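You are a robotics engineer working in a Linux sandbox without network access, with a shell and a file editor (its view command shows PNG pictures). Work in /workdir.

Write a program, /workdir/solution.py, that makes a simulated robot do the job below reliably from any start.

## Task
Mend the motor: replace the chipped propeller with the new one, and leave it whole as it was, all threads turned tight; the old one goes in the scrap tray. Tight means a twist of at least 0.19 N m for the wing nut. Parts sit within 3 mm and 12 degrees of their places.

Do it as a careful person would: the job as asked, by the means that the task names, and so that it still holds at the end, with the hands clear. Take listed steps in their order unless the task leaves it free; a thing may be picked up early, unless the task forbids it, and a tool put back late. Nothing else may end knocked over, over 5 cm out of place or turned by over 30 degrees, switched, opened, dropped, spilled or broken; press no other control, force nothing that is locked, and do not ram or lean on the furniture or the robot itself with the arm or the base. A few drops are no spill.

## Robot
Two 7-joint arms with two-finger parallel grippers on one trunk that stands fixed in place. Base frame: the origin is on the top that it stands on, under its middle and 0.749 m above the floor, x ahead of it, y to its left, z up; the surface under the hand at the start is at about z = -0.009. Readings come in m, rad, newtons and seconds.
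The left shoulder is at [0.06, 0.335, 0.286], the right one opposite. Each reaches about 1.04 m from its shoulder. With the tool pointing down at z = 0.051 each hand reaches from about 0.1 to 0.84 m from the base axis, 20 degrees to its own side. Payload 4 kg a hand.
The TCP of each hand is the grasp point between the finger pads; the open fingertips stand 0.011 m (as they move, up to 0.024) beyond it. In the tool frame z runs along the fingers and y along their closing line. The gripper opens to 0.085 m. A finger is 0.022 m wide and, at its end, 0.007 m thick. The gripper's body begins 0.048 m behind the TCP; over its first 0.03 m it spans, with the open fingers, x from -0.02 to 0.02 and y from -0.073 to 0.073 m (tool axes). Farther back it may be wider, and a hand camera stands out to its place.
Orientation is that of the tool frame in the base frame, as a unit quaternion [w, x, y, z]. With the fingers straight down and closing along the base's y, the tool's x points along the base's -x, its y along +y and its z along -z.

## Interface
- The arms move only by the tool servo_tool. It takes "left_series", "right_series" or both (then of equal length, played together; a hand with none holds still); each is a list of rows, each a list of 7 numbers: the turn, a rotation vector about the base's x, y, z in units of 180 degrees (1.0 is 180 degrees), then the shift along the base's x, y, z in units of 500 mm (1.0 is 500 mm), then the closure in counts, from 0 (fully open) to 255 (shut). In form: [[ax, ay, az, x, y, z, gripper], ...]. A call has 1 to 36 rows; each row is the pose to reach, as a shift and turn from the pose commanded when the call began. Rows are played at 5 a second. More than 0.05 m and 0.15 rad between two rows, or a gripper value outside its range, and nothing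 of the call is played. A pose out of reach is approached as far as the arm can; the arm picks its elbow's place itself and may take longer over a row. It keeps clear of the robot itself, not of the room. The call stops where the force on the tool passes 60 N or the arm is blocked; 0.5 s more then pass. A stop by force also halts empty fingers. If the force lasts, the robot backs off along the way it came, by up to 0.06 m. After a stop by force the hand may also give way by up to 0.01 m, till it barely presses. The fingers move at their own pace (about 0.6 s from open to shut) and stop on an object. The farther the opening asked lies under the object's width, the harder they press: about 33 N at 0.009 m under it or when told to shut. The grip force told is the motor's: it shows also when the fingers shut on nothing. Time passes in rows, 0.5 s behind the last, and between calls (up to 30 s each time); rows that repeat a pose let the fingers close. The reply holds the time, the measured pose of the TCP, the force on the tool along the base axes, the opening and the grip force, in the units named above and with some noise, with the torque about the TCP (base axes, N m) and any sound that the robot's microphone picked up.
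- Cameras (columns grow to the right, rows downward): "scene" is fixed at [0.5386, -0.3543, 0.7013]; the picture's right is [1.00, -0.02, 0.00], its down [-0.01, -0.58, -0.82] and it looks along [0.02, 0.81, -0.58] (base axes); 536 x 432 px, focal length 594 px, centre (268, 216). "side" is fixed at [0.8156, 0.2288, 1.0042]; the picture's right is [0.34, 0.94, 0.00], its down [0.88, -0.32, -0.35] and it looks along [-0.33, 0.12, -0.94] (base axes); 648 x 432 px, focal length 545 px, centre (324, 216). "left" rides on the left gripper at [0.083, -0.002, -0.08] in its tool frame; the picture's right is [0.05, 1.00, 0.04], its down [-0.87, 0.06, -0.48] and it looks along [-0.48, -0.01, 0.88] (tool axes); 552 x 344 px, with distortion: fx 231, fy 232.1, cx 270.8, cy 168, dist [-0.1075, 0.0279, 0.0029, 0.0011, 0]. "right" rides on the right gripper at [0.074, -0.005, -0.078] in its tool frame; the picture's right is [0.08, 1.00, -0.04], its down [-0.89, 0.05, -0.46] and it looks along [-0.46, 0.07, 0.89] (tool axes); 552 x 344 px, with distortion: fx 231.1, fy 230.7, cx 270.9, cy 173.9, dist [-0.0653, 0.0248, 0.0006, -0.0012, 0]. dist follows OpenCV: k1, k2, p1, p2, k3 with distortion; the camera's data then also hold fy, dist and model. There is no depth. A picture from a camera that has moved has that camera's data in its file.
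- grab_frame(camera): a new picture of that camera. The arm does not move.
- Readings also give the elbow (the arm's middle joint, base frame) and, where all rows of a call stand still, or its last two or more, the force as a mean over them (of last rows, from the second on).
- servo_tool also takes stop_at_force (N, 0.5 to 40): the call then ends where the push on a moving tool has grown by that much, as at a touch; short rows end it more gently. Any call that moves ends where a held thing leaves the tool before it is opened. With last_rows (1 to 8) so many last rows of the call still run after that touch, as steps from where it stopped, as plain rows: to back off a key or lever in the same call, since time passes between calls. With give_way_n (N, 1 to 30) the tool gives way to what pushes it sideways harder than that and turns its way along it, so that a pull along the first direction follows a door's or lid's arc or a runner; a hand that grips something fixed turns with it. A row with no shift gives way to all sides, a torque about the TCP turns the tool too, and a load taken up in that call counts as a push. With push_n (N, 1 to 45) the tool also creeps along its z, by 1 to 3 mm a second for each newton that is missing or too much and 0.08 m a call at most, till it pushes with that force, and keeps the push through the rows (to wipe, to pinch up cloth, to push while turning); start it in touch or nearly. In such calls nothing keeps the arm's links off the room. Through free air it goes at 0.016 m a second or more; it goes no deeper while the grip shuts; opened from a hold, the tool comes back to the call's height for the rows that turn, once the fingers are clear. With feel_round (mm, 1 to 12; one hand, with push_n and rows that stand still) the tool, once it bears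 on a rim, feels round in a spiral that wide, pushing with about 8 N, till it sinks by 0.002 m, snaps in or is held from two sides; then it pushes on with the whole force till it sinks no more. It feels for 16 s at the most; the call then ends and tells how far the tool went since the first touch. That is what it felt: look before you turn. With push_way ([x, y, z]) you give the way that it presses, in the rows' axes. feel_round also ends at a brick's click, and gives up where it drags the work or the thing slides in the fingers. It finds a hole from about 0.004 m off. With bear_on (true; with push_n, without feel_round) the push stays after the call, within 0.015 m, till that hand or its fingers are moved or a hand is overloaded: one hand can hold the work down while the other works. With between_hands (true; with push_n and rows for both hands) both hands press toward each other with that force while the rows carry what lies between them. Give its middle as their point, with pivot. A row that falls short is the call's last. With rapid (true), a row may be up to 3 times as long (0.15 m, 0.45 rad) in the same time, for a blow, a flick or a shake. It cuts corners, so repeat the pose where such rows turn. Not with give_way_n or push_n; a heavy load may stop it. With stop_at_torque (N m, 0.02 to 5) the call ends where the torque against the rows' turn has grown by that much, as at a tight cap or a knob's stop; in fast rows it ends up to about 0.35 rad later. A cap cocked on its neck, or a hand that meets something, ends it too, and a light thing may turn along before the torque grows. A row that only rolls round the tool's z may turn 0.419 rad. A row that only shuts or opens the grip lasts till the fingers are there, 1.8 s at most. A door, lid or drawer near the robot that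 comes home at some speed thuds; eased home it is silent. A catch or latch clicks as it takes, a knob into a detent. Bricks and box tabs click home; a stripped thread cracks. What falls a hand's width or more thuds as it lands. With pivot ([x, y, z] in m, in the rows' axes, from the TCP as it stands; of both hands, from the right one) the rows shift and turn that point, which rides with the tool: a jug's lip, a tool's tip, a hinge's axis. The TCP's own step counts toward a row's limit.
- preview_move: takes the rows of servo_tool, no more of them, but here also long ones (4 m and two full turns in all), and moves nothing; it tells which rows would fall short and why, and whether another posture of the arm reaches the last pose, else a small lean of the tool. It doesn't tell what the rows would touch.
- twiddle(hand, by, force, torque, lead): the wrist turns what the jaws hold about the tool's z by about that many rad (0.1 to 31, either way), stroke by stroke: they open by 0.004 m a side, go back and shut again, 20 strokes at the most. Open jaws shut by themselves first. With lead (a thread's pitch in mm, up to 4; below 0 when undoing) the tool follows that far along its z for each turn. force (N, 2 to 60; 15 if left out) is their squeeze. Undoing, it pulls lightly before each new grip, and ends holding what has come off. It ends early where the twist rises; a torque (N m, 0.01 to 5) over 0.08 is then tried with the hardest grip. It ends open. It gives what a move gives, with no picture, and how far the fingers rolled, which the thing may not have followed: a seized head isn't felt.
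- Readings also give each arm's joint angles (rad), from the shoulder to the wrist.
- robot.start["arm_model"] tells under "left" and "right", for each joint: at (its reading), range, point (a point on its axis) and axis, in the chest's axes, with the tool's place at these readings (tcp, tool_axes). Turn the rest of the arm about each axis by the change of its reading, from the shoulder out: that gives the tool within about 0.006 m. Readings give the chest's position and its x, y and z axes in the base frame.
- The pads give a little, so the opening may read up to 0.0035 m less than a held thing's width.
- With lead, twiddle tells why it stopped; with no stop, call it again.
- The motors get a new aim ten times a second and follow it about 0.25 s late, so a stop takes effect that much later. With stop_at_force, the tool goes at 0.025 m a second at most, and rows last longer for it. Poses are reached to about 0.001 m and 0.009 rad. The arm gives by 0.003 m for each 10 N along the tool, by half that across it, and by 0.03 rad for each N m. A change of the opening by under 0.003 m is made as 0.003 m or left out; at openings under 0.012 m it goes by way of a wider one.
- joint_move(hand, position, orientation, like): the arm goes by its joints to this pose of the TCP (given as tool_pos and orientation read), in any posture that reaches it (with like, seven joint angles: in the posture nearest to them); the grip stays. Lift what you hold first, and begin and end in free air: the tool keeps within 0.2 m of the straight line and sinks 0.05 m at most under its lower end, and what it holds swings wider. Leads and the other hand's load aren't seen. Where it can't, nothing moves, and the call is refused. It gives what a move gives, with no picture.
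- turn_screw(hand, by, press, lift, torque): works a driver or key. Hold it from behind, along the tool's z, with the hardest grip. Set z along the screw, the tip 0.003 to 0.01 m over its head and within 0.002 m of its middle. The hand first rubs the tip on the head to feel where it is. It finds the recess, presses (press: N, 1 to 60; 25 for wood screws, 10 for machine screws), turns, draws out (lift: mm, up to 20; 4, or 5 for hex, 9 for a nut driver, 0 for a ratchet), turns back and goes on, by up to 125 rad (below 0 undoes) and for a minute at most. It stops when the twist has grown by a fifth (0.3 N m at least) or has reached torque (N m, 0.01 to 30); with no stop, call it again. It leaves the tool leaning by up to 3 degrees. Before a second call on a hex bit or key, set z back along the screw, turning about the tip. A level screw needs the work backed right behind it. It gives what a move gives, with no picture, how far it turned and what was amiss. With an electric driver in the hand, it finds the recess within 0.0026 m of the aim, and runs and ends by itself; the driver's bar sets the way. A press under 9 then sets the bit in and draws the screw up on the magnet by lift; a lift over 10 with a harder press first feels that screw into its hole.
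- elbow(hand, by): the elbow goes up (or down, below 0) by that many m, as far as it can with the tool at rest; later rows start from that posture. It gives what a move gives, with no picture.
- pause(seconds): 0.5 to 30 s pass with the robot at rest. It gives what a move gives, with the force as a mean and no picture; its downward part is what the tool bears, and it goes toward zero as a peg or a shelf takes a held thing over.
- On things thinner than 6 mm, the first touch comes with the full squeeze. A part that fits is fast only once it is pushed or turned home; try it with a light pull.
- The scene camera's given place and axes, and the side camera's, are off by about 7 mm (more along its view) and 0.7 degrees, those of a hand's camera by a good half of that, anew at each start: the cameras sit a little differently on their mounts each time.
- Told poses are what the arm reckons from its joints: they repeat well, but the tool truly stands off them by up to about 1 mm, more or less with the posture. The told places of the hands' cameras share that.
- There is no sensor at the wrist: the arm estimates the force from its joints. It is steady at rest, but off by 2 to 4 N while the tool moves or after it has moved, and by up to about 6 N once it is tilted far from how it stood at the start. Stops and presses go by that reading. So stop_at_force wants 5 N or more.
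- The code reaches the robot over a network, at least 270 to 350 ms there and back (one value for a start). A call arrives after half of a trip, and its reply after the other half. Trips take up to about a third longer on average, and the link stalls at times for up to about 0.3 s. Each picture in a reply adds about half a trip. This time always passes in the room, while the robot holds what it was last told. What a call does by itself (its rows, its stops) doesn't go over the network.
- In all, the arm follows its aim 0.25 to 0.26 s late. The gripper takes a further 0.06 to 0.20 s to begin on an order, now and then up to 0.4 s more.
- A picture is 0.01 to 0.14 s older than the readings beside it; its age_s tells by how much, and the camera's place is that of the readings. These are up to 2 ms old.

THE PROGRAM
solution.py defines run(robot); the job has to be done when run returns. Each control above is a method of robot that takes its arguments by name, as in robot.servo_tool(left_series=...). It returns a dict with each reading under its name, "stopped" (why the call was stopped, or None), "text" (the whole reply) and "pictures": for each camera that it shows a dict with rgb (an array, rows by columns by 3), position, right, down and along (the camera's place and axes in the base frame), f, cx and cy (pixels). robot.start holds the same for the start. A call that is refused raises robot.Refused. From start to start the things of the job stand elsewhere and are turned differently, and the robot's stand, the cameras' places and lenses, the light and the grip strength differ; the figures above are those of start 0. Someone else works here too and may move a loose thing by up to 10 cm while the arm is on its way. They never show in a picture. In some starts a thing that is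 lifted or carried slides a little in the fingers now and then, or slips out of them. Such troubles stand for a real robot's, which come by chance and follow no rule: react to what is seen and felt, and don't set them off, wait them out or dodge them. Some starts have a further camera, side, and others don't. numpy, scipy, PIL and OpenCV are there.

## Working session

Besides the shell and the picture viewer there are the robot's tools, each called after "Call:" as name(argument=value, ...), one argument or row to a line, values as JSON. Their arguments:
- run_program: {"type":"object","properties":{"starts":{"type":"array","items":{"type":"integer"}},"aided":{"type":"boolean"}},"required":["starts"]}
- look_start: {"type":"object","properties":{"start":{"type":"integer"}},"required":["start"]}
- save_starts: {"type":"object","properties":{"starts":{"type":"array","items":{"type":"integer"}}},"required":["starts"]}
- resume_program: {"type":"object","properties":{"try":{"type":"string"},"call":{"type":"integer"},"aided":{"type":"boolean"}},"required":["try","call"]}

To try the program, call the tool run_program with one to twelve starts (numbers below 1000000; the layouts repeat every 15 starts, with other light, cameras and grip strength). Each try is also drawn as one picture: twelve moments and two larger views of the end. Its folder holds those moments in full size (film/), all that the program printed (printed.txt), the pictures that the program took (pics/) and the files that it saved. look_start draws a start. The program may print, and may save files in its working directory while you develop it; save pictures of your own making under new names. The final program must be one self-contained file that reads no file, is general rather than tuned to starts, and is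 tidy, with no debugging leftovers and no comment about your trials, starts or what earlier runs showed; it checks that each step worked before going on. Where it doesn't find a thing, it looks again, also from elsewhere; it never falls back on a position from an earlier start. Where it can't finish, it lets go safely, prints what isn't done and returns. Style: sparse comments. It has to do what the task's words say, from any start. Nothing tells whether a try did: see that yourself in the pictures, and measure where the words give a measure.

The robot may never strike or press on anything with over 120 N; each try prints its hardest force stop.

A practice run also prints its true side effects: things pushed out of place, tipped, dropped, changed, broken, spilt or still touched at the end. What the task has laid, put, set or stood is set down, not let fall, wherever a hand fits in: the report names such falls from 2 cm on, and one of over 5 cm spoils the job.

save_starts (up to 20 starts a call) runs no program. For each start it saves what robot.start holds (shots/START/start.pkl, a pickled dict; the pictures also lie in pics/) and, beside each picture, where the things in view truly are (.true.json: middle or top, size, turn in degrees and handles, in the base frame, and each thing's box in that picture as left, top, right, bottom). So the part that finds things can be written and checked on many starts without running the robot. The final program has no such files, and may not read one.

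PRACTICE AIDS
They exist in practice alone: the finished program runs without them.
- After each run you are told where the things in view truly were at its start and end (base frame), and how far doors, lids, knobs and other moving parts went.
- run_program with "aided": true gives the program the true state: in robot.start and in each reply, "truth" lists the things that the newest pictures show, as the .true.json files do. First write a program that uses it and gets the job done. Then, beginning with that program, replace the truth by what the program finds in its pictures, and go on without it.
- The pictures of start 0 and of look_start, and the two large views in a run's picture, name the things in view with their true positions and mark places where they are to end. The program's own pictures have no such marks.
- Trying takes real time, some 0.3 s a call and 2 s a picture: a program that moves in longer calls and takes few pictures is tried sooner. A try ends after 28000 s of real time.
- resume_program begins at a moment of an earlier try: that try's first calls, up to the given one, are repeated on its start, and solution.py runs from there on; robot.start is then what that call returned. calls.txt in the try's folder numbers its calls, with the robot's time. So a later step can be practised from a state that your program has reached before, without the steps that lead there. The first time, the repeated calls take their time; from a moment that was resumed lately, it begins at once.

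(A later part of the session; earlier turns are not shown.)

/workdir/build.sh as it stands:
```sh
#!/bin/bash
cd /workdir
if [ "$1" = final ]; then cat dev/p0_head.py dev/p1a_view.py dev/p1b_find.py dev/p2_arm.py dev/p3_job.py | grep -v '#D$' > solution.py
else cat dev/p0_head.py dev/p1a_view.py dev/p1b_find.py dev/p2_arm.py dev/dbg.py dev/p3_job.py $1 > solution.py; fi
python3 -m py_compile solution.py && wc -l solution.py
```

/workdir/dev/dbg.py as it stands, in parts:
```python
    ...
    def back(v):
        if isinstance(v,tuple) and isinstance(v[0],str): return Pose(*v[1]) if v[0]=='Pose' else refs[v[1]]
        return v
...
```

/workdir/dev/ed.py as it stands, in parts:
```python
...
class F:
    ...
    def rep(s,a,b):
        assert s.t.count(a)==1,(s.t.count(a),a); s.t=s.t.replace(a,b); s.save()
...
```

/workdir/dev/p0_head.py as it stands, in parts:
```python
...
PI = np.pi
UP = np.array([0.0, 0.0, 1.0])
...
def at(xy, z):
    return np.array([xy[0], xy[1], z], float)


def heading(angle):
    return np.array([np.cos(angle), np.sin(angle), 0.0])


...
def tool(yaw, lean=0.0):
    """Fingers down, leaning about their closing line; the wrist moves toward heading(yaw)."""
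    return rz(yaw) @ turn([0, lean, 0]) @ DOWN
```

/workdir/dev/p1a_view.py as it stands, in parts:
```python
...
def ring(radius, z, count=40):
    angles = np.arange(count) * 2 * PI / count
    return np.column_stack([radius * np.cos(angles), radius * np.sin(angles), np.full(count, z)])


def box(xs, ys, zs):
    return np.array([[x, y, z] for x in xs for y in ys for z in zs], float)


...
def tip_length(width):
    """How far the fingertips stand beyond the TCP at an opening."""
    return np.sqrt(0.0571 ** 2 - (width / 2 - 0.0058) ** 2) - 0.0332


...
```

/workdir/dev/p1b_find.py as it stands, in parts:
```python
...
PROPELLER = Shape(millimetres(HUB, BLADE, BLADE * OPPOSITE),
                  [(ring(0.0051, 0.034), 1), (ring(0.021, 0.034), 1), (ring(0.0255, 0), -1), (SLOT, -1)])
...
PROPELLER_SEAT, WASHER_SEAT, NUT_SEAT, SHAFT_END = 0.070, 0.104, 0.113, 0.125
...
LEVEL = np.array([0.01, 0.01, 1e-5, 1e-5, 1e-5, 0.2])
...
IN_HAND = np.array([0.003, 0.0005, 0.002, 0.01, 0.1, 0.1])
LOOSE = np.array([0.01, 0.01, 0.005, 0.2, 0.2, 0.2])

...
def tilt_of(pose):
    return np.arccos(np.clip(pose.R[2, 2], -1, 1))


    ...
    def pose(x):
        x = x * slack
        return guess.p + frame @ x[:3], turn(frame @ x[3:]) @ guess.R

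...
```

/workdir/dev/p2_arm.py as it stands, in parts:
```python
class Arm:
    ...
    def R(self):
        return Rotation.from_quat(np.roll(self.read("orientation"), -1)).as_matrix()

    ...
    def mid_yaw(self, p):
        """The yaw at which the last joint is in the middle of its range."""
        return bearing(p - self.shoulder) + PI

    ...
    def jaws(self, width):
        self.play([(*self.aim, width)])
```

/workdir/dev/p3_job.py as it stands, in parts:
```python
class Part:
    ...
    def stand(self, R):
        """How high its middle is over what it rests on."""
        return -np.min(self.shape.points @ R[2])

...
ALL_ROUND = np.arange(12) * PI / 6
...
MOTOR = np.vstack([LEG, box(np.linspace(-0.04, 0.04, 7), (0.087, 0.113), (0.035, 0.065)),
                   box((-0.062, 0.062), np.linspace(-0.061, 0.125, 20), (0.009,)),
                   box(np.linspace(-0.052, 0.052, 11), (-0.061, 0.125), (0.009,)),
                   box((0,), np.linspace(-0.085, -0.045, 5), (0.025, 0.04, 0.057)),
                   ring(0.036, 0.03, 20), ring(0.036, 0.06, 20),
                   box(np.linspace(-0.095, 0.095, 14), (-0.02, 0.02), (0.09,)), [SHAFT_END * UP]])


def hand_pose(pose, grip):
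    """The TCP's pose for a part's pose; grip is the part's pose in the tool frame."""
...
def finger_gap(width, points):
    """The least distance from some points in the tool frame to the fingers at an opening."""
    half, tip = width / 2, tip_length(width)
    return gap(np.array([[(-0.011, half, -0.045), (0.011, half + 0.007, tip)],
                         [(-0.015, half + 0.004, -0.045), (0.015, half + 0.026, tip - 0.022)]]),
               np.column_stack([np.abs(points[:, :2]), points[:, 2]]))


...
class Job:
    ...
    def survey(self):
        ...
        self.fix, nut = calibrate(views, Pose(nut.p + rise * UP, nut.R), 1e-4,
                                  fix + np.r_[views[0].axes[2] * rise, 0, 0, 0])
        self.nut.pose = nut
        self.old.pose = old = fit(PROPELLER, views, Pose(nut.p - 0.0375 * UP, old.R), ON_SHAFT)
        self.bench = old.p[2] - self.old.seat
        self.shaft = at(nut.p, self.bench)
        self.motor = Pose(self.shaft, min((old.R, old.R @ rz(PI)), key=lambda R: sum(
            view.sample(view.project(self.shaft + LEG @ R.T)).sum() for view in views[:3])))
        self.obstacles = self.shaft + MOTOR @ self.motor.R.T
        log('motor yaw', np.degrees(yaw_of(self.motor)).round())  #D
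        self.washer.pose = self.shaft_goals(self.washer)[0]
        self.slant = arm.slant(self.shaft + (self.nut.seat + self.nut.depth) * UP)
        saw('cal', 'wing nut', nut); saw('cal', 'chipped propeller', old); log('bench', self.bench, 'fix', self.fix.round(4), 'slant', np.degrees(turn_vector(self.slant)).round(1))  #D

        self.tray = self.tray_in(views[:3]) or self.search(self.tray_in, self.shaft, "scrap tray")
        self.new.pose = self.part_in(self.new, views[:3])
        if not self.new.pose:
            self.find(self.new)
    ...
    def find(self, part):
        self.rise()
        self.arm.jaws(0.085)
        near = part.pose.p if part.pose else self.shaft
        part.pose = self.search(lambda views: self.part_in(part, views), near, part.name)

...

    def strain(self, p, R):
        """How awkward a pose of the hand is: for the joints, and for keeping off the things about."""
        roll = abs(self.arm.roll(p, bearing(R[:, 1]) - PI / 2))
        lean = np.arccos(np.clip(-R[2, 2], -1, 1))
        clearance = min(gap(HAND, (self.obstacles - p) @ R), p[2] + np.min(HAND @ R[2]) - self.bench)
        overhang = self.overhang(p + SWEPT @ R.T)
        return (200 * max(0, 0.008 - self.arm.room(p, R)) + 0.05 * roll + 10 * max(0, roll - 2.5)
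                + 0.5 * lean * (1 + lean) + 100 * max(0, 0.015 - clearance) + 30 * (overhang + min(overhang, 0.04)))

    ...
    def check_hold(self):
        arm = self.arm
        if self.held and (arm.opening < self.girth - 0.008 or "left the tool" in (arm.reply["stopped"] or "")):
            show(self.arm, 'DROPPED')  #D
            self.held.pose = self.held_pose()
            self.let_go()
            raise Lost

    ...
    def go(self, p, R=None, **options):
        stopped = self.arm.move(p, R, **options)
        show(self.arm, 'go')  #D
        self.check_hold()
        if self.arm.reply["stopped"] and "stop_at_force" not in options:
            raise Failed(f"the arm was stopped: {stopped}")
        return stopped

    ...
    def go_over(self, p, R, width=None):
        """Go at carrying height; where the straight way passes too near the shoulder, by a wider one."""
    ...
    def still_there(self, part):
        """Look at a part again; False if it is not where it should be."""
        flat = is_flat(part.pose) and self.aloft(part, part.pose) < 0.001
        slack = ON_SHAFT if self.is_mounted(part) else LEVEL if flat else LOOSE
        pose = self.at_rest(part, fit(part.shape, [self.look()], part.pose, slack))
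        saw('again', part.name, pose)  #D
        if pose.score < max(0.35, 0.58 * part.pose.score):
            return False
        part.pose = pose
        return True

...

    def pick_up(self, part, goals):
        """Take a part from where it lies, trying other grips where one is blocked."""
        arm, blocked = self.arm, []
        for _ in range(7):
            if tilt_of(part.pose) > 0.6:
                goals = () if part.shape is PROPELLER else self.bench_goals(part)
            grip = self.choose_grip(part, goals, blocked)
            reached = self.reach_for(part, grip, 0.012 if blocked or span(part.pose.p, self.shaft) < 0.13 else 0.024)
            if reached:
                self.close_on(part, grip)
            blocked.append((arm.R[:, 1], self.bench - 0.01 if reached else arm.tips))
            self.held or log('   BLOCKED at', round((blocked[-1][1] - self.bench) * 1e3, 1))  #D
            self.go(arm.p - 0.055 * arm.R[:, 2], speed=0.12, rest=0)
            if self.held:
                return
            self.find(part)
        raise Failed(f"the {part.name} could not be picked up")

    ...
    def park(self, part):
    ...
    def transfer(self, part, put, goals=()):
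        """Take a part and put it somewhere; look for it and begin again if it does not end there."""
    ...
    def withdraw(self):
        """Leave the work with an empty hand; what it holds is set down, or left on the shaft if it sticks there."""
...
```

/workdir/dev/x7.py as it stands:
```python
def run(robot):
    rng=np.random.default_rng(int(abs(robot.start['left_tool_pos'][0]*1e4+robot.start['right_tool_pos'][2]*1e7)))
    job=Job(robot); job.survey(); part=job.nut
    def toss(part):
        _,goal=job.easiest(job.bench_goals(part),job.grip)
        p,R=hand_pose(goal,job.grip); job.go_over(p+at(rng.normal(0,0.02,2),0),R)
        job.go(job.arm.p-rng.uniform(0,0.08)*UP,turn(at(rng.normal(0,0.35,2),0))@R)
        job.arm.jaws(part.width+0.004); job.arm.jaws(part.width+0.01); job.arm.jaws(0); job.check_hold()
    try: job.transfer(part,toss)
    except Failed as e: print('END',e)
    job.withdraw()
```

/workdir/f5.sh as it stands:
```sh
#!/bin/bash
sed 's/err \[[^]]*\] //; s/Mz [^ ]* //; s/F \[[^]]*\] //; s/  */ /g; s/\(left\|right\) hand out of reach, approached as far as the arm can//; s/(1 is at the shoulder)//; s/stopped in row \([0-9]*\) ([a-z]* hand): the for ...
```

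```bash
cd /workdir && cat dev/p2_arm.py | sed -n '/^class Arm/,$p'; cat dev/dbg.py; cat dev/x6.py; grep -n STATE runs/058_start392/log.txt runs/058_start401/log.txt
```

```text
class Arm:
    """One arm, moved in absolute poses."""

    def __init__(self, robot, side):
        self.robot, self.side, self.reply = robot, side, robot.start
        model = robot.start["arm_model"][side]
        joints = np.array(model["point"])
        self.shoulder = at(joints[0], joints[1][2]) + robot.start["chest position"]
        self.links = upper, fore = np.linalg.norm(joints[[3, 5]] - joints[[1, 3]], axis=1)
        self.hand = np.linalg.norm(model["tcp"] - joints[5])
        self.nearest = np.sqrt(upper ** 2 + fore ** 2 + 2 * upper * fore * np.cos(model["range"][3][1]))
        self.most_bend = model["range"][5][1]
        self.sense = np.sign(model["axis"][0][2])
        self.aim = self.p, self.R
        self.width = self.opening

    def read(self, name):
        return np.array(self.reply[f"{self.side}_{name}"], float)

    @property
    def p(self):
        return self.read("tool_pos")

    @property
    def R(self):
        return Rotation.from_quat(np.roll(self.read("orientation"), -1)).as_matrix()

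    @property
    def opening(self):
        return float(self.read("opening"))

    @property
    def tips(self):
        """The height of the fingertips' lowest corner."""
        return self.p[2] + tip_length(self.opening) * self.R[2, 2] - tip_droop(self.R, self.opening)

    def room(self, p, R):
        """How far a pose lies inside the arm's reach, with the elbow up."""
        upper, fore = self.links
        wrist = p - self.hand * R[:, 2] - self.shoulder
        stretch = np.linalg.norm(wrist)
        sag = np.arccos(np.clip((fore ** 2 + stretch ** 2 - upper ** 2) / (2 * fore * stretch), -1, 1))
        slope = np.arcsin(wrist[2] / stretch) - sag
        bend = np.arccos(np.clip(R[:, 2] @ at(np.cos(slope) * heading(bearing(wrist)), np.sin(slope)), -1, 1))
        return min(stretch - self.nearest, upper + fore - 0.01 - stretch, 0.1 * (self.most_bend - bend))

    def slant(self, p):
        """The least tipping of an upright hand that brings p within reach."""
        axis = np.cross(UP, heading(bearing(p - self.shoulder)))
        tips = [turn(angle * axis) for angle in np.arange(0, 0.12, 0.005)]
        return next((tip for tip in tips if self.room(p, tip @ DOWN) > 0.004), tips[0])

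    def mid_yaw(self, p):
        """The yaw at which the last joint is in the middle of its range."""
        return bearing(p - self.shoulder) + PI

    def roll(self, p, yaw):
        return wrap(yaw - self.mid_yaw(p))

    def roll_now(self):
        last_joint = self.read("joint angles")[6] * self.sense
        return last_joint + wrap(self.roll(self.aim[0], split(self.aim[1])[0]) - last_joint)

    def play(self, poses, **options):
        """Play (position, orientation[, opening]) rows; returns why they were stopped."""
        for first in range(0, len(poses), 36):
            rows, (p0, R0) = [], self.aim
            for p, R, *width in poses[first:first + 36]:
                self.width = width[0] if width else self.width
                closure = np.clip(round(255 * (1 - self.width / 0.085)), 0, 255)
                rows.append([float(v) for v in (*turn_vector(R @ R0.T) / PI, *(p - p0) / 0.5, closure)])
            self.reply = self.robot.servo_tool(**{f"{self.side}_series": rows}, **options)
            stopped = self.reply["stopped"] or "out of reach" * ("out of reach" in self.reply["text"])
            if "row's line" in stopped:
                way = (p - p0) / np.linalg.norm(p - p0)
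                self.aim = p0 + way * np.dot(self.p - p0, way), R if np.allclose(R, R0, atol=0.005) else self.R
            elif stopped or "push_n" in options:
                self.aim = self.p, self.R
            else:
                self.aim = p, R
            if stopped:
                return stopped
        return None

    def move(self, p, R=None, width=None, speed=0.2, rest=1, **options):
        """Go straight to a pose, rolling the way that the last joint allows."""
        p0, R0 = self.aim
        R = R0 if R is None else R
        (yaw0, lean0), (yaw1, lean1) = split(R0), split(R)
        roll = self.roll_now() - wrap(self.mid_yaw(p) - self.mid_yaw(p0))
        yaw = wrap(yaw1 - yaw0)
        if abs(roll + yaw) > PI + 0.2:
            yaw = wrap(roll + yaw) - roll
        angle = abs(yaw) + np.linalg.norm(lean1 - lean0)
        count = int(np.ceil(max(np.linalg.norm(p - p0) / (0.2 * speed), angle / 0.14, 1)))
        parts = list(np.arange(1, count + 1) / count)
        if speed > 0.05:
            parts = [0.3 / count] + parts[:-1] + [1 - 0.3 / count, 1.0]
        self.width = self.width if width is None else width
        return self.play([(p0 + s * (p - p0), turn(lean0 + s * (lean1 - lean0)) @ tool(yaw0 + s * yaw))
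                          for s in parts + [1.0] * rest], **options)

    def spin(self, p, R):
        """Roll briskly about the tool's own axis into a pose close by."""
        roll = self.roll_now()
        angle = self.roll(p, split(R)[0]) - roll
        count = int(np.ceil(abs(angle) / 0.38))
        self.play([(p, R @ rz(angle * left)) for left in np.linspace(1, 0, count + 1)] + [(p, R)])

    def settle(self, p, R, within=0.0005):
        """Go to a pose close by, and take up what the commanded pose has drifted."""
        for _ in range(3):
            if np.linalg.norm(p - self.p) < within and np.linalg.norm(turn_vector(R @ self.R.T)) < 0.04:
                break
            self.aim = 0.2 * self.aim[0] + 0.8 * self.p, self.aim[1]
            self.move(p, R, speed=0.025)

    def hang_over(self, place):
        """Go high over a place by the joints, so that the elbow ends straight up."""
        p, roll = at(place, 0.42), np.clip(self.roll_now(), -2.1, 2.1)
        R = tool(self.mid_yaw(p) + roll)
        like = np.array([self.sense * bearing(p - self.shoulder), 0.2, 0, 1.4, 0, 1.5, self.sense * roll])
        self.move(at(self.p, max(self.p[2], p[2])))
        with suppress(self.robot.Refused):
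            self.reply = self.robot.joint_move(hand=self.side, position=p.tolist(), like=like.tolist(),
                                               orientation=np.roll(Rotation.from_matrix(R).as_quat(), 1).tolist())
            self.aim = (self.p, self.R) if self.reply["stopped"] else (p, R)
            show(self, 'JOINTS %s' % self.read('joint angles'))  #D
        self.move(p, R)

    def step_aside(self):
        self.hang_over(self.shoulder + [0.3, 0, 0])

    def unwind(self):
        """Bring the joints back to their usual posture if the hand leans far, or wrist or elbow have strayed."""
        outward = heading(bearing(self.p - self.shoulder))
        aside = np.cross(outward, self.read("elbow") - self.shoulder)[2]
        if self.R[2, 2] > -0.85 or self.read("joint angles")[5] < 0 or abs(aside) > 0.22:
            self.hang_over(self.shoulder + 0.4 * outward)

    def jaws(self, width):
        self.play([(*self.aim, width)])


import pickle
np.set_printoptions(suppress=True,linewidth=250)
_log=open('log.txt','w'); _shots=[]; _truth={}
def log(*a): print(*a,file=_log,flush=True)
def show(a,tag):
    y,l=split(a.R)
    log('  ',tag,'t=%.1f'%a.reply['time'],'p',a.p,'err',((a.p-a.aim[0])*1000).round(1),'yaw %.1f roll %.2f'%(np.degrees(y),a.roll_now()),'lean',np.degrees(l[:2]).round(1),'F',a.read('force'),'Mz',a.read('moment')[2],'open',a.opening,str(a.reply['stopped'] or '')[:130],
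      [l[:200] for l in a.reply['text'].split('\n') if not l.startswith(('left_','right_','chest','time','left joints','right joints','stopped'))] or '')
def shot(job,g):
    a=job.arm
    _truth.clear(); _truth.update({t['name']:t for t in g.get('truth') or []})
    _shots.append(dict(side=a.side,p=a.p,R=a.R,opening=a.opening,fix=job.fix,truth=g.get('truth'),bench=getattr(job,'bench',None),shaft=getattr(job,'shaft',None),time=a.reply['time']))
    pickle.dump(_shots,open('meta.pkl','wb'))
def saw(tag,name,f):
    if f is None: return log(tag,name,'#%d'%(len(_shots)-1),'None')
    t=_truth.get({'washer':'zinc anode washer'}.get(name,name))
    e='' if not t else 'ERR %s yaw %.1f tilt %s'%(((f.p-(t.get('centre') or t['top']))*1e3).round(1),np.degrees(wrap(yaw_of(f)-np.radians(t['yaw'] or 0),PI)),t.get('tilt'))
    log(tag,name,'#%d'%(len(_shots)-1),f.p.round(4),'yaw %.1f tilt %.1f score %.2f'%(np.degrees(yaw_of(f)),np.degrees(np.arccos(np.clip(f.R[2,2],-1,1))),f.score),e)


def keep(job,tag):
    def plain(v):
        if isinstance(v,Pose): return ('Pose',tuple(v))
        if isinstance(v,(Part,Arm)): return ('ref',getattr(v,'name',None) or v.side)
        return v
    d=dict(job={k:plain(v) for k,v in job.__dict__.items() if k not in('robot','arms','nut','washer','old','new','parts')},
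           parts={k:plain(getattr(job,k).pose) for k in('nut','washer','old','new')},arms=[(a.aim,a.width) for a in job.arms],model=job.robot.start['arm_model'],time=job.arm.reply['time'])
    pickle.dump(d,open('state_%s.pkl'%tag.replace(' ','_'),'wb')); log('STATE',tag,'t=%.1f'%job.arm.reply['time'],job.arm.read('joint angles'))
def restore(robot,path):
    d=pickle.load(open(path,'rb')); robot.start['arm_model']=d['model']; job=Job(robot)
    refs={getattr(v,'name',None) or v.side:v for v in [job.nut,job.washer,job.old,job.new,*job.arms]}
    def back(v):
        if isinstance(v,tuple) and isinstance(v[0],str): return Pose(*v[1]) if v[0]=='Pose' else refs[v[1]]
        return v
    for k,v in d['job'].items(): setattr(job,k,back(v))
    for k,v in d['parts'].items(): getattr(job,k).pose=back(v)
    if hasattr(job,'inside'):
        job.free=job.inside; g=job.grid
        job.clutter=depth_in(~((job.inside>0)|(np.linalg.norm(g-job.shaft,axis=2)<0.15)|footprint(g,job.tray,0.1,0.16)|footprint(g,job.new.pose,0.13,0.06)))
    if hasattr(job,'pin'):
        job.motor=Pose(job.shaft,min((rz(job.pin),rz(job.pin+PI)),key=lambda R:job.free[job.cells(job.shaft+box((-0.04,0.04),(0.1,0.12),(0,))@R.T)].sum()))
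        job.obstacles=job.shaft+MOTOR@job.motor.R.T; log('motor yaw',np.degrees(yaw_of(job.motor)))
    job.helper=[a for a in job.arms if a is not job.arm][0]
    for a,(aim,w) in zip(job.arms,d['arms']): a.aim,a.width=aim,w
    return job


def run(robot):
    import glob,re
    t=robot.start['time']; best=None
    for f in glob.glob('/workdir/runs/*/state_drop*.pkl'):
        d=pickle.load(open(f,'rb'))
        if abs(d['time']-t)<0.05: best=f
    job=restore(robot,best)
    name=re.findall(r'== take (.*)',open(best.split('state_')[0]+'log.txt').read().split('STATE '+best.split('state_')[1][:-4])[0])[-1]
    part={p.name:p for p in(job.nut,job.washer,job.old,job.new)}[name]
    job.girth=part.width; job.let_go()
    try:
        job.find(part)
        if part is job.old: job.transfer(part,job.scrap,job.tray_goals())
        elif part is job.new: job.transfer(part,job.mount,job.shaft_goals(part))
        else: job.transfer(part,job.park)
        print('OK',name)
    except (Failed,robot.Refused) as e: print('FAILED',e)
    job.withdraw()
runs/058_start392/log.txt:14:STATE toss_wing nut t=51.5 [-0.143  0.431  0.241  1.784 -0.124  0.942 -0.805]
runs/058_start392/log.txt:74:STATE drop181 t=181.6 [ 0.227  0.787  0.794  1.585 -0.733  1.567  0.78 ]
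runs/058_start392/log.txt:93:STATE drop236 t=236.3 [ 0.639  0.578  1.009  1.976 -0.761  0.942  0.77 ]
runs/058_start392/log.txt:127:STATE drop334 t=334.1 [ 1.227  0.833  1.11   2.449  1.175 -0.332 -2.157]
runs/058_start392/log.txt:187:STATE drop548 t=548.0 [-1.292  1.126 -1.192  2.457 -0.176 -0.368  0.853]
runs/058_start401/log.txt:14:STATE toss_wing nut t=52.9 [ 0.424 -0.171  0.585  2.477  0.131  0.81   0.173]
runs/058_start401/log.txt:90:STATE drop242 t=242.8 [ 0.386  0.037 -0.171  2.471  0.428  0.3    0.625]
runs/058_start401/log.txt:136:STATE drop387 t=387.0 [ 0.367  0.234 -0.318  2.065  0.098  0.86   1.354]
runs/058_start401/log.txt:154:STATE drop448 t=448.9 [ 0.998  0.496 -0.082  2.082  0.667  0.96  -0.009]
```

```bash
cd /workdir/dev && cp p3_job.py p3_job.bak5 && cat > _e.py <<'EOF'
from ed import F
f=F('p3_job.py')
f.rep("""                   box(np.linspace(-0.095, 0.095, 14), (-0.02, 0.02), (0.09,)), [SHAFT_END * UP]])
""","""                   box(np.linspace(-0.095, 0.095, 14), (-0.02, 0.02), (0.09,)), [SHAFT_END * UP]])
TRAY_RIM = np.vstack([box((-0.063, 0.063), np.linspace(-0.123, 0.123, 26), (0.019,)),
                      box(np.linspace(-0.053, 0.053, 11), (-0.123, 0.123), (0.019,))])
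""")
f=F('p3_job.py')
f.rep("""        self.obstacles = self.shaft + MOTOR @ self.motor.R.T
""","")
f=F('p3_job.py')
f.rep("""    def strain(self, p, R):
""","""    @property
    def obstacles(self):
        return np.vstack([self.shaft + MOTOR @ self.motor.R.T, at(self.tray.p, self.bench) + TRAY_RIM @ self.tray.R.T])

    def strain(self, p, R):
""")
f=F('p3_job.py')
f.rep("""else LEVEL if flat else LOOSE
""","""else LEVEL if flat else LEANING
""")
f=F('p1b_find.py')
f.rep("""LOOSE = np""","""LEANING = np.array([0.01, 0.01, 0.0001, 0.2, 0.2, 0.2])
LOOSE = np""")
f=F('dbg.py')
f.rep("""    for k,v in d['job'].items(): setattr(job,k,back(v))
""","""    for k,v in d['job'].items(): k=='obstacles' or setattr(job,k,back(v))
""")
EOF
python3 _e.py; cat ed.py; cd ..; ./build.sh dev/x6.py; grep -n " 54[78]\.[0-9]\| 448\.[0-9]" runs/058_start392/calls.txt runs/058_start401/calls.txt | cut -c1-150
```

```text
import re
class F:
    def __init__(s,p): s.p='/workdir/dev/'+p; s.t=open(s.p).read()
    def rep(s,a,b):
        assert s.t.count(a)==1,(s.t.count(a),a); s.t=s.t.replace(a,b); s.save()
    def method(s,name,new,ind='    '):
        m=re.search(r'^%sdef %s\(.*?(?=^%s[^ \n]|^[^ \n]|\Z)'%(ind,name,ind),s.t,re.S|re.M); assert m,name
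        tail='\n'*(len(m.group(0))-len(m.group(0).rstrip('\n')))
        s.t=s.t[:m.start()]+(new.strip('\n')+tail if new else '')+s.t[m.end():]; s.save()
    def func(s,name,new): s.method(name,new,'')
    def save(s): open(s.p,'w').write(s.t)
1518 solution.py
runs/058_start392/calls.txt:245:245 548.0 s servo_tool
runs/058_start401/calls.txt:191:191 448.9 s servo_tool
runs/058_start401/calls.txt:232:232 547.1 s servo_tool
```

Call:
resume_program(
  try="058_start401",
  call=191,
  aided=true,
)

```text
start 401: the program ran to its end; ended at 525 s after 33 calls; force stops 0; side effects: none; picture: runs/059_start401/film.png
truly, at the start (base frame, m): new propeller middle [0.158, -0.123, 0.015], turned 176.0 degrees; zinc anode washer middle [0.23, -0.372, 0.107], turned -84.0 degrees; wing nut middle [0.23, -0.372, 0.122], turned -84.0 degrees; chipped propeller middle [0.23, -0.372, 0.085], turned -84.0 degrees; scrap tray top [0.275, -0.565, 0.002], turned -93.0 degrees; leaflet middle [0.516, -0.246, 0.131], turned -80.0 degrees; yellow plug middle [0.367, 0.099, 0.006], turned -104.0 degrees; scrap tray middle [0.275, -0.565, 0.009], turned -93.0 degrees
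truly, at the end (base frame, m): new propeller middle [0.158, -0.123, 0.015], turned 176.0 degrees; zinc anode washer middle [0.23, -0.372, 0.107], turned -84.0 degrees; wing nut middle [0.321, -0.138, 0.009], turned -175.0 degrees; chipped propeller middle [0.23, -0.372, 0.085], turned -84.0 degrees; scrap tray top [0.275, -0.565, 0.002], turned -93.0 degrees; leaflet middle [0.518, -0.245, 0.131], turned -80.0 degrees; yellow plug middle [0.367, 0.099, 0.006], turned -104.0 degrees
OK wing nut
```

Call:
resume_program(
  try="058_start392",
  call=245,
  aided=true,
)

```text
start 392: the program ran to its end; ended at 845 s after 124 calls; force stops 0; side effects: none; picture: runs/060_start392/film.png
truly, at the start (base frame, m): new propeller middle [0.257, 0.358, 0.008], turned 137.0 degrees; zinc anode washer middle [0.467, 0.462, 0.1], turned 50.0 degrees; wing nut middle [0.467, 0.462, 0.118], turned -19.0 degrees; chipped propeller middle [0.467, 0.462, 0.078], turned 50.0 degrees; scrap tray top [0.575, 0.6, -0.005], turned 31.0 degrees; leaflet middle [0.225, 0.701, 0.124], turned 56.0 degrees; scrap tray middle [0.575, 0.6, 0.002], turned 31.0 degrees
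truly, at the end (base frame, m): new propeller middle [0.257, 0.358, 0.008], turned 137.0 degrees; zinc anode washer middle [0.467, 0.462, 0.1], turned 50.0 degrees; wing nut middle [0.557, 0.457, 0.002], turned 80.0 degrees; chipped propeller middle [0.467, 0.462, 0.078], turned 50.0 degrees; scrap tray top [0.575, 0.602, -0.005], turned 31.0 degrees; scrap tray middle [0.575, 0.602, 0.002], turned 31.0 degrees
FAILED the wing nut could not be picked up
```

```bash
cd /workdir && sed -i 's/else: job.transfer(part,job.park)/else: job.transfer(part,lambda p: job.park(p))/' dev/x6.py && ./build.sh dev/x6.py && grep -v "part_in\|again\| go " runs/060_start392/log.txt | ./f5.sh 150
```

```text
1518 solution.py
STATE park_wing nut t=576.5 [-0.778 0.78 -1.025 1.382 0.663 1.344 1.909]
== take wing nut
 reach t=584.0 p [0.5571 0.457 0.0743] yaw 169.4 roll -0.43 lean [ 0.3 -0. ] open 0.0561 
 reach t=587.7 p [0.5579 0.456 0.0329] yaw 169.9 roll -0.43 lean [ 0.3 -0. ] open 0.0561 TOUCH 12
 BLOCKED at 21.2
 reach t=622.0 p [0.5522 0.4264 0.0686] yaw -99.0 roll 1.21 lean [23.7 -4.1] open 0.0337 
 reach t=625.4 p [0.5554 0.4419 0.0346] yaw -99.5 roll 1.18 lean [23.6 -4.1] open 0.0337 TOUCH 10
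 BLOCKED at 17.2
 reach t=659.6 p [0.5568 0.4567 0.0746] yaw 169.4 roll -0.43 lean [-0.6 0.1] open 0.0561 
 reach t=663.3 p [0.5577 0.4563 0.0331] yaw 169.8 roll -0.43 lean [-0.5 0. ] open 0.0561 TOUCH 11
 BLOCKED at 21.4
 reach t=697.4 p [0.5517 0.4265 0.0691] yaw -100.1 roll 1.20 lean [23.5 -4.1] open 0.0341 
 reach t=701.0 p [0.555 0.4425 0.0345] yaw -100.1 roll 1.17 lean [23.6 -4.1] open 0.0341 TOUCH 11
 BLOCKED at 17.1
 reach t=735.3 p [0.5572 0.4561 0.0748] yaw 170.1 roll -0.43 lean [0. 0.] open 0.0563 
 reach t=739.0 p [0.5574 0.4566 0.0328] yaw 170.1 roll -0.42 lean [ 0.1 -0.1] open 0.0563 TOUCH 11
 BLOCKED at 21.3
 reach t=773.5 p [0.5519 0.4267 0.0693] yaw -100.1 roll 1.20 lean [23.5 -4.3] open 0.0337 
 reach t=777.0 p [0.555 0.4431 0.0342] yaw -100.1 roll 1.17 lean [23.6 -4.2] open 0.0337 TOUCH 11
 BLOCKED at 16.8
 reach t=811.3 p [0.5569 0.4557 0.0749] yaw 169.6 roll -0.43 lean [0.4 0.1] open 0.0561 
 reach t=815.1 p [0.5579 0.4569 0.0328] yaw 169.6 roll -0.43 lean [0.4 0.1] open 0.0561 TOUCH 12
 BLOCKED at 21.1
```

Call:
resume_program(
  try="058_start401",
  call=191,
  aided=true,
)

```text
start 401: the program ran to its end; ended at 612 s after 78 calls; force stops 0; side effects: none; picture: runs/061_start401/film.png
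truly, at the start (base frame, m): new propeller middle [0.158, -0.123, 0.015], turned 176.0 degrees; zinc anode washer middle [0.23, -0.372, 0.107], turned -84.0 degrees; wing nut middle [0.23, -0.372, 0.122], turned -84.0 degrees; chipped propeller middle [0.23, -0.372, 0.085], turned -84.0 degrees; scrap tray top [0.275, -0.565, 0.002], turned -93.0 degrees; leaflet middle [0.516, -0.246, 0.131], turned -80.0 degrees; yellow plug middle [0.367, 0.099, 0.006], turned -104.0 degrees; scrap tray middle [0.275, -0.565, 0.009], turned -93.0 degrees
truly, at the end (base frame, m): new propeller middle [0.158, -0.123, 0.015], turned 176.0 degrees; zinc anode washer middle [0.23, -0.372, 0.107], turned -84.0 degrees; wing nut middle [0.325, -0.142, 0.009], turned 180.0 degrees; chipped propeller middle [0.23, -0.372, 0.085], turned -84.0 degrees; scrap tray top [0.275, -0.565, 0.002], turned -93.0 degrees; leaflet middle [0.518, -0.245, 0.131], turned -80.0 degrees; yellow plug middle [0.367, 0.099, 0.006], turned -104.0 degrees
OK wing nut
```

```bash
cd /workdir/dev && cat > _e.py <<'EOF'
from ed import F
f=F('p3_job.py')
f.rep('''    def pick_up(self, part, goals):
''','''    def drag_out(self, part):
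        """Draw a part that is hemmed in away from the things about, with the shut fingertips on its top."""
        middle, obstacles = part.pose.p, self.obstacles
        p = middle + (part.stand(-part.pose.R) + tip_length(0)) * UP
        R = min(map(tool, ALL_ROUND), key=lambda R: self.strain(p, R) - 100 * finger_gap(0, (obstacles - p) @ R))
        way = max(ring(1, 0), key=lambda way: np.linalg.norm(middle + 0.02 * way - obstacles, axis=1).min())
        self.go_over(p, R, width=0)
        if self.go(p - 0.012 * UP, R, speed=0.02, stop_at_force=6) and self.arm.p[2] < p[2] + 0.003:
            self.go(self.arm.p + 0.035 * way, R, speed=0.02, push_n=6)
        self.find(part)

    def pick_up(self, part, goals):
''')
f.rep('''        for _ in range(7):
            if tilt_of(part.pose) > 0.6:
''','''        for _ in range(9):
            if len(blocked) == 3 and part.shape is not PROPELLER:
                self.drag_out(part)
                blocked = []
            if tilt_of(part.pose) > 0.6:
''')
EOF
python3 _e.py; cd ..; ./build.sh dev/x6.py; grep -n "^def tool" -A4 dev/p*.py
```

```text
1532 solution.py
dev/p0_head.py:72:def tool(yaw, lean=0.0):
dev/p0_head.py-73-    """Fingers down, leaning about their closing line; the wrist moves toward heading(yaw)."""
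dev/p0_head.py-74-    return rz(yaw) @ turn([0, lean, 0]) @ DOWN
dev/p0_head.py-75-
dev/p0_head.py-76-
```

Call:
resume_program(
  try="058_start392",
  call=245,
  aided=true,
)

```text
start 392: the program ran to its end; ended at 848 s after 128 calls; force stops 0; side effects: none; picture: runs/062_start392/film.png
truly, at the start (base frame, m): new propeller middle [0.257, 0.358, 0.008], turned 137.0 degrees; zinc anode washer middle [0.467, 0.462, 0.1], turned 50.0 degrees; wing nut middle [0.467, 0.462, 0.118], turned -19.0 degrees; chipped propeller middle [0.467, 0.462, 0.078], turned 50.0 degrees; scrap tray top [0.575, 0.6, -0.005], turned 31.0 degrees; leaflet middle [0.225, 0.701, 0.124], turned 56.0 degrees; scrap tray middle [0.575, 0.6, 0.002], turned 31.0 degrees
truly, at the end (base frame, m): new propeller middle [0.257, 0.358, 0.008], turned 137.0 degrees; zinc anode washer middle [0.467, 0.462, 0.1], turned 50.0 degrees; wing nut middle [0.467, 0.301, 0.002], turned 90.0 degrees; chipped propeller middle [0.467, 0.462, 0.078], turned 50.0 degrees; scrap tray top [0.576, 0.601, -0.005], turned 31.0 degrees; scrap tray middle [0.576, 0.601, 0.002], turned 31.0 degrees
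OK wing nut
```

```bash
cd /workdir && grep -v "again" runs/062_start392/log.txt | ./f5.sh 200 | sed -n 25,90p
```

```text
 BLOCKED at 21.4
 go t=664.7 p [0.5571 0.456 0.0879] yaw 170.0 roll -0.42 lean [-0. -0.3] open 0.0561 
 go t=666.8 p [0.557 0.4561 0.1741] yaw 170.0 roll -0.42 lean [-0. -0.3] open 0.0561 
part_in wing nut #17 [0.5572 0.4565 0.0026] yaw 80.3 tilt 0.0 score 0.75 ERR [ 0.2 -0.5 0.6] yaw 0.3 tilt 0
part_in wing nut #17 [ 0.5547 0.4571 -0.0014] yaw 75.9 tilt 163.9 score 0.52 ERR [-2.3 0.1 -3.4] yaw -4.1 tilt 0
 go t=695.8 p [0.5568 0.456 0.174 ] yaw 150.1 roll -0.77 lean [-0. -0.1] open 0.0 
 go t=705.3 p [0.5577 0.4563 0.0303] yaw 150.1 roll -0.77 lean [-0. -0.1] open 0.0 TOUCH 3
 go t=708.1 p [0.5744 0.4268 0.0302] yaw 150.2 roll -0.71 lean [ 0.2 -0.1] open 0.0 
 go t=710.6 p [0.5741 0.4247 0.1711] yaw 150.1 roll -0.71 lean [-0. -0.1] open 0.0 
part_in wing nut #20 [0.5716 0.4265 0.0026] yaw 78.3 tilt 0.0 score 0.81 ERR [-0.4 -0.5 0.6] yaw 0.3 tilt 0
part_in wing nut #20 [0.5717 0.4264 0.0026] yaw 79.4 tilt 180.0 score 0.67 ERR [-0.3 -0.6 0.6] yaw 1.4 tilt 0
 go t=739.0 p [0.571 0.4248 0.1705] yaw 168.1 roll -0.39 lean [-0.5 -0.2] open 0.0563 
 reach t=742.0 p [0.5717 0.4245 0.071 ] yaw 168.1 roll -0.39 lean [-0.5 -0.2] open 0.0563 
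 reach t=745.8 p [0.572 0.4244 0.0273] yaw 168.1 roll -0.40 lean [-0.4 -0.3] open 0.0563 TOUCH 12
 BLOCKED at 15.6
 go t=747.7 p [0.5709 0.4231 0.0817] yaw 168.1 roll -0.39 lean [-0.5 -0.2] open 0.0563 
 go t=749.7 p [0.5716 0.4228 0.1742] yaw 168.1 roll -0.39 lean [-0.5 -0.3] open 0.0563 
part_in wing nut #25 [0.5717 0.4267 0.0026] yaw 78.1 tilt 0.0 score 0.82 ERR [-0.3 -0.3 0.6] yaw 0.1 tilt 0
part_in wing nut #25 [0.5713 0.4263 0.0026] yaw 75.9 tilt 180.0 score 0.64 ERR [-0.7 -0.7 0.6] yaw -2.1 tilt 0
 go t=776.4 p [0.5717 0.425 0.1735] yaw -101.9 roll 1.18 lean [0. 0.3] open 0.0332 
 reach t=779.4 p [0.5711 0.4248 0.0738] yaw -101.9 roll 1.18 lean [0. 0.3] open 0.0332 
 reach t=783.4 p [0.5712 0.4247 0.019 ] yaw -101.4 roll 1.19 lean [0. 0.3] open 0.0332 
 eased t=786.8 p [0.5719 0.4271 0.0192] yaw -101.9 roll 1.18 lean [-0.1 0.3] open 0.022 
 closed t=788.1 p [0.5719 0.4271 0.0193] yaw -101.9 roll 1.18 lean [-0.1 0.3] open 0.022 
 go t=789.9 p [0.5725 0.4272 0.0744] yaw -101.9 roll 1.18 lean [-0.1 0.3] open 0.022 
 go t=792.2 p [0.5716 0.4273 0.1742] yaw -101.9 roll 1.18 lean [-0.1 0.3] open 0.022 
 go t=795.6 p [0.4669 0.3019 0.1744] yaw 180.0 roll 0.07 lean [0. 0.] open 0.022 
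spot [ 0.467 0.302 -0.008] clear 0.06800735254367722 valid 1.0 0.0
 go t=798.6 p [0.467 0.3022 0.0546] yaw 180.0 roll 0.07 lean [0. 0.1] open 0.022 
regard wing nut #30 [0.4668 0.3023 0.0374] yaw 0.4 tilt 0.1 score 0.89 ERR [-0.2 0.3 0.4] yaw 0.4 tilt 0
 shift [-0.1 -0.1 0.2] turn [-0. 0. -0.4] 
 go t=800.5 p [0.4668 0.3013 0.0496] yaw 179.5 roll 0.06 lean [0. 0.1] open 0.022 
 go t=804.6 p [0.467 0.3015 0.0192] yaw 179.5 roll 0.06 lean [ 0.1 -0. ] open 0.022 TOUCH 16
 go t=808.5 p [0.4666 0.3017 0.1746] yaw 179.5 roll 0.06 lean [-0. -0.1] open 0.0381 
 go t=812.4 p [0.4668 0.3018 0.1743] yaw 89.9 roll -1.50 lean [ 0.2 -0.4] open 0.068 
 reach t=815.4 p [0.4665 0.3016 0.0744] yaw 89.4 roll -1.51 lean [ 0.2 -0.2] open 0.068 
 reach t=819.3 p [0.4664 0.3011 0.0194] yaw 89.4 roll -1.51 lean [ 0.2 -0.2] open 0.068 
 eased t=821.7 p [0.4664 0.3011 0.0195] yaw 89.4 roll -1.51 lean [ 0.2 -0.2] open 0.044 
 closed t=823.0 p [0.4664 0.3011 0.0196] yaw 89.4 roll -1.51 lean [ 0.2 -0.2] open 0.044 
 go t=824.8 p [0.4664 0.3003 0.0749] yaw 89.4 roll -1.51 lean [ 0.2 -0.2] open 0.044 
== put wing nut
 go t=827.1 p [0.4662 0.3011 0.1746] yaw 89.4 roll -1.51 lean [ 0.1 -0.2] open 0.044 
 go t=830.9 p [0.4672 0.3013 0.1743] yaw 179.8 roll 0.07 lean [ 0.1 -0. ] open 0.044 
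spot [ 0.467 0.302 -0.008] clear 0.06800735254367722 valid 1.0 0.0
 go t=833.9 p [0.4666 0.3018 0.0543] yaw 179.8 roll 0.07 lean [0.1 0.1] open 0.044 
regard wing nut #35 [0.4665 0.302 0.0355] yaw 89.8 tilt 0.2 score 0.94 ERR [-0.5 -0. 0.5] yaw -0.2 tilt 0
 shift [-0.1 -0.2 1.8] turn [-0. -0. -0.1] 
 go t=835.9 p [0.4665 0.3019 0.0512] yaw 179.8 roll 0.07 lean [0.1 0.1] open 0.044 
 go t=839.8 p [0.4672 0.3014 0.0209] yaw 179.8 roll 0.07 lean [0.1 0.1] open 0.044 TOUCH 15
 go t=843.9 p [0.4669 0.3013 0.1745] yaw 179.8 roll 0.07 lean [ 0.1 -0. ] open 0.0601 
```

```bash
cd /workdir && cat > dev/x9.py <<'EOF'
def run(robot):
    rng=np.random.default_rng(int(abs(robot.start['left_tool_pos'][0]*1e4+robot.start['right_tool_pos'][2]*1e7)))
    job=Job(robot); job.survey(); job.transfer(job.nut,job.park); part=job.washer
    def toss(part):
        a=rng.uniform(0,2*PI)
        p=job.shaft+rng.uniform(0.03,0.12)*heading(a); R=tool(job.arm.mid_yaw(p))
        job.go_over(p,R)
        job.arm.jaws(part.width+0.004); job.arm.jaws(part.width+0.01); job.arm.jaws(0); job.check_hold()
    for part in (job.washer,job.nut):
        n=[0]
        def put(part):
            n[0]+=1
            return toss(part) if n[0]<=3 else job.park(part)
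        try: job.transfer(part,put); print('OK',part.name)
        except Failed as e:
            print('END',e)
            if job.held: break
    job.withdraw()
EOF
./build.sh dev/x9.py
```

```text
1532 solution.py
```

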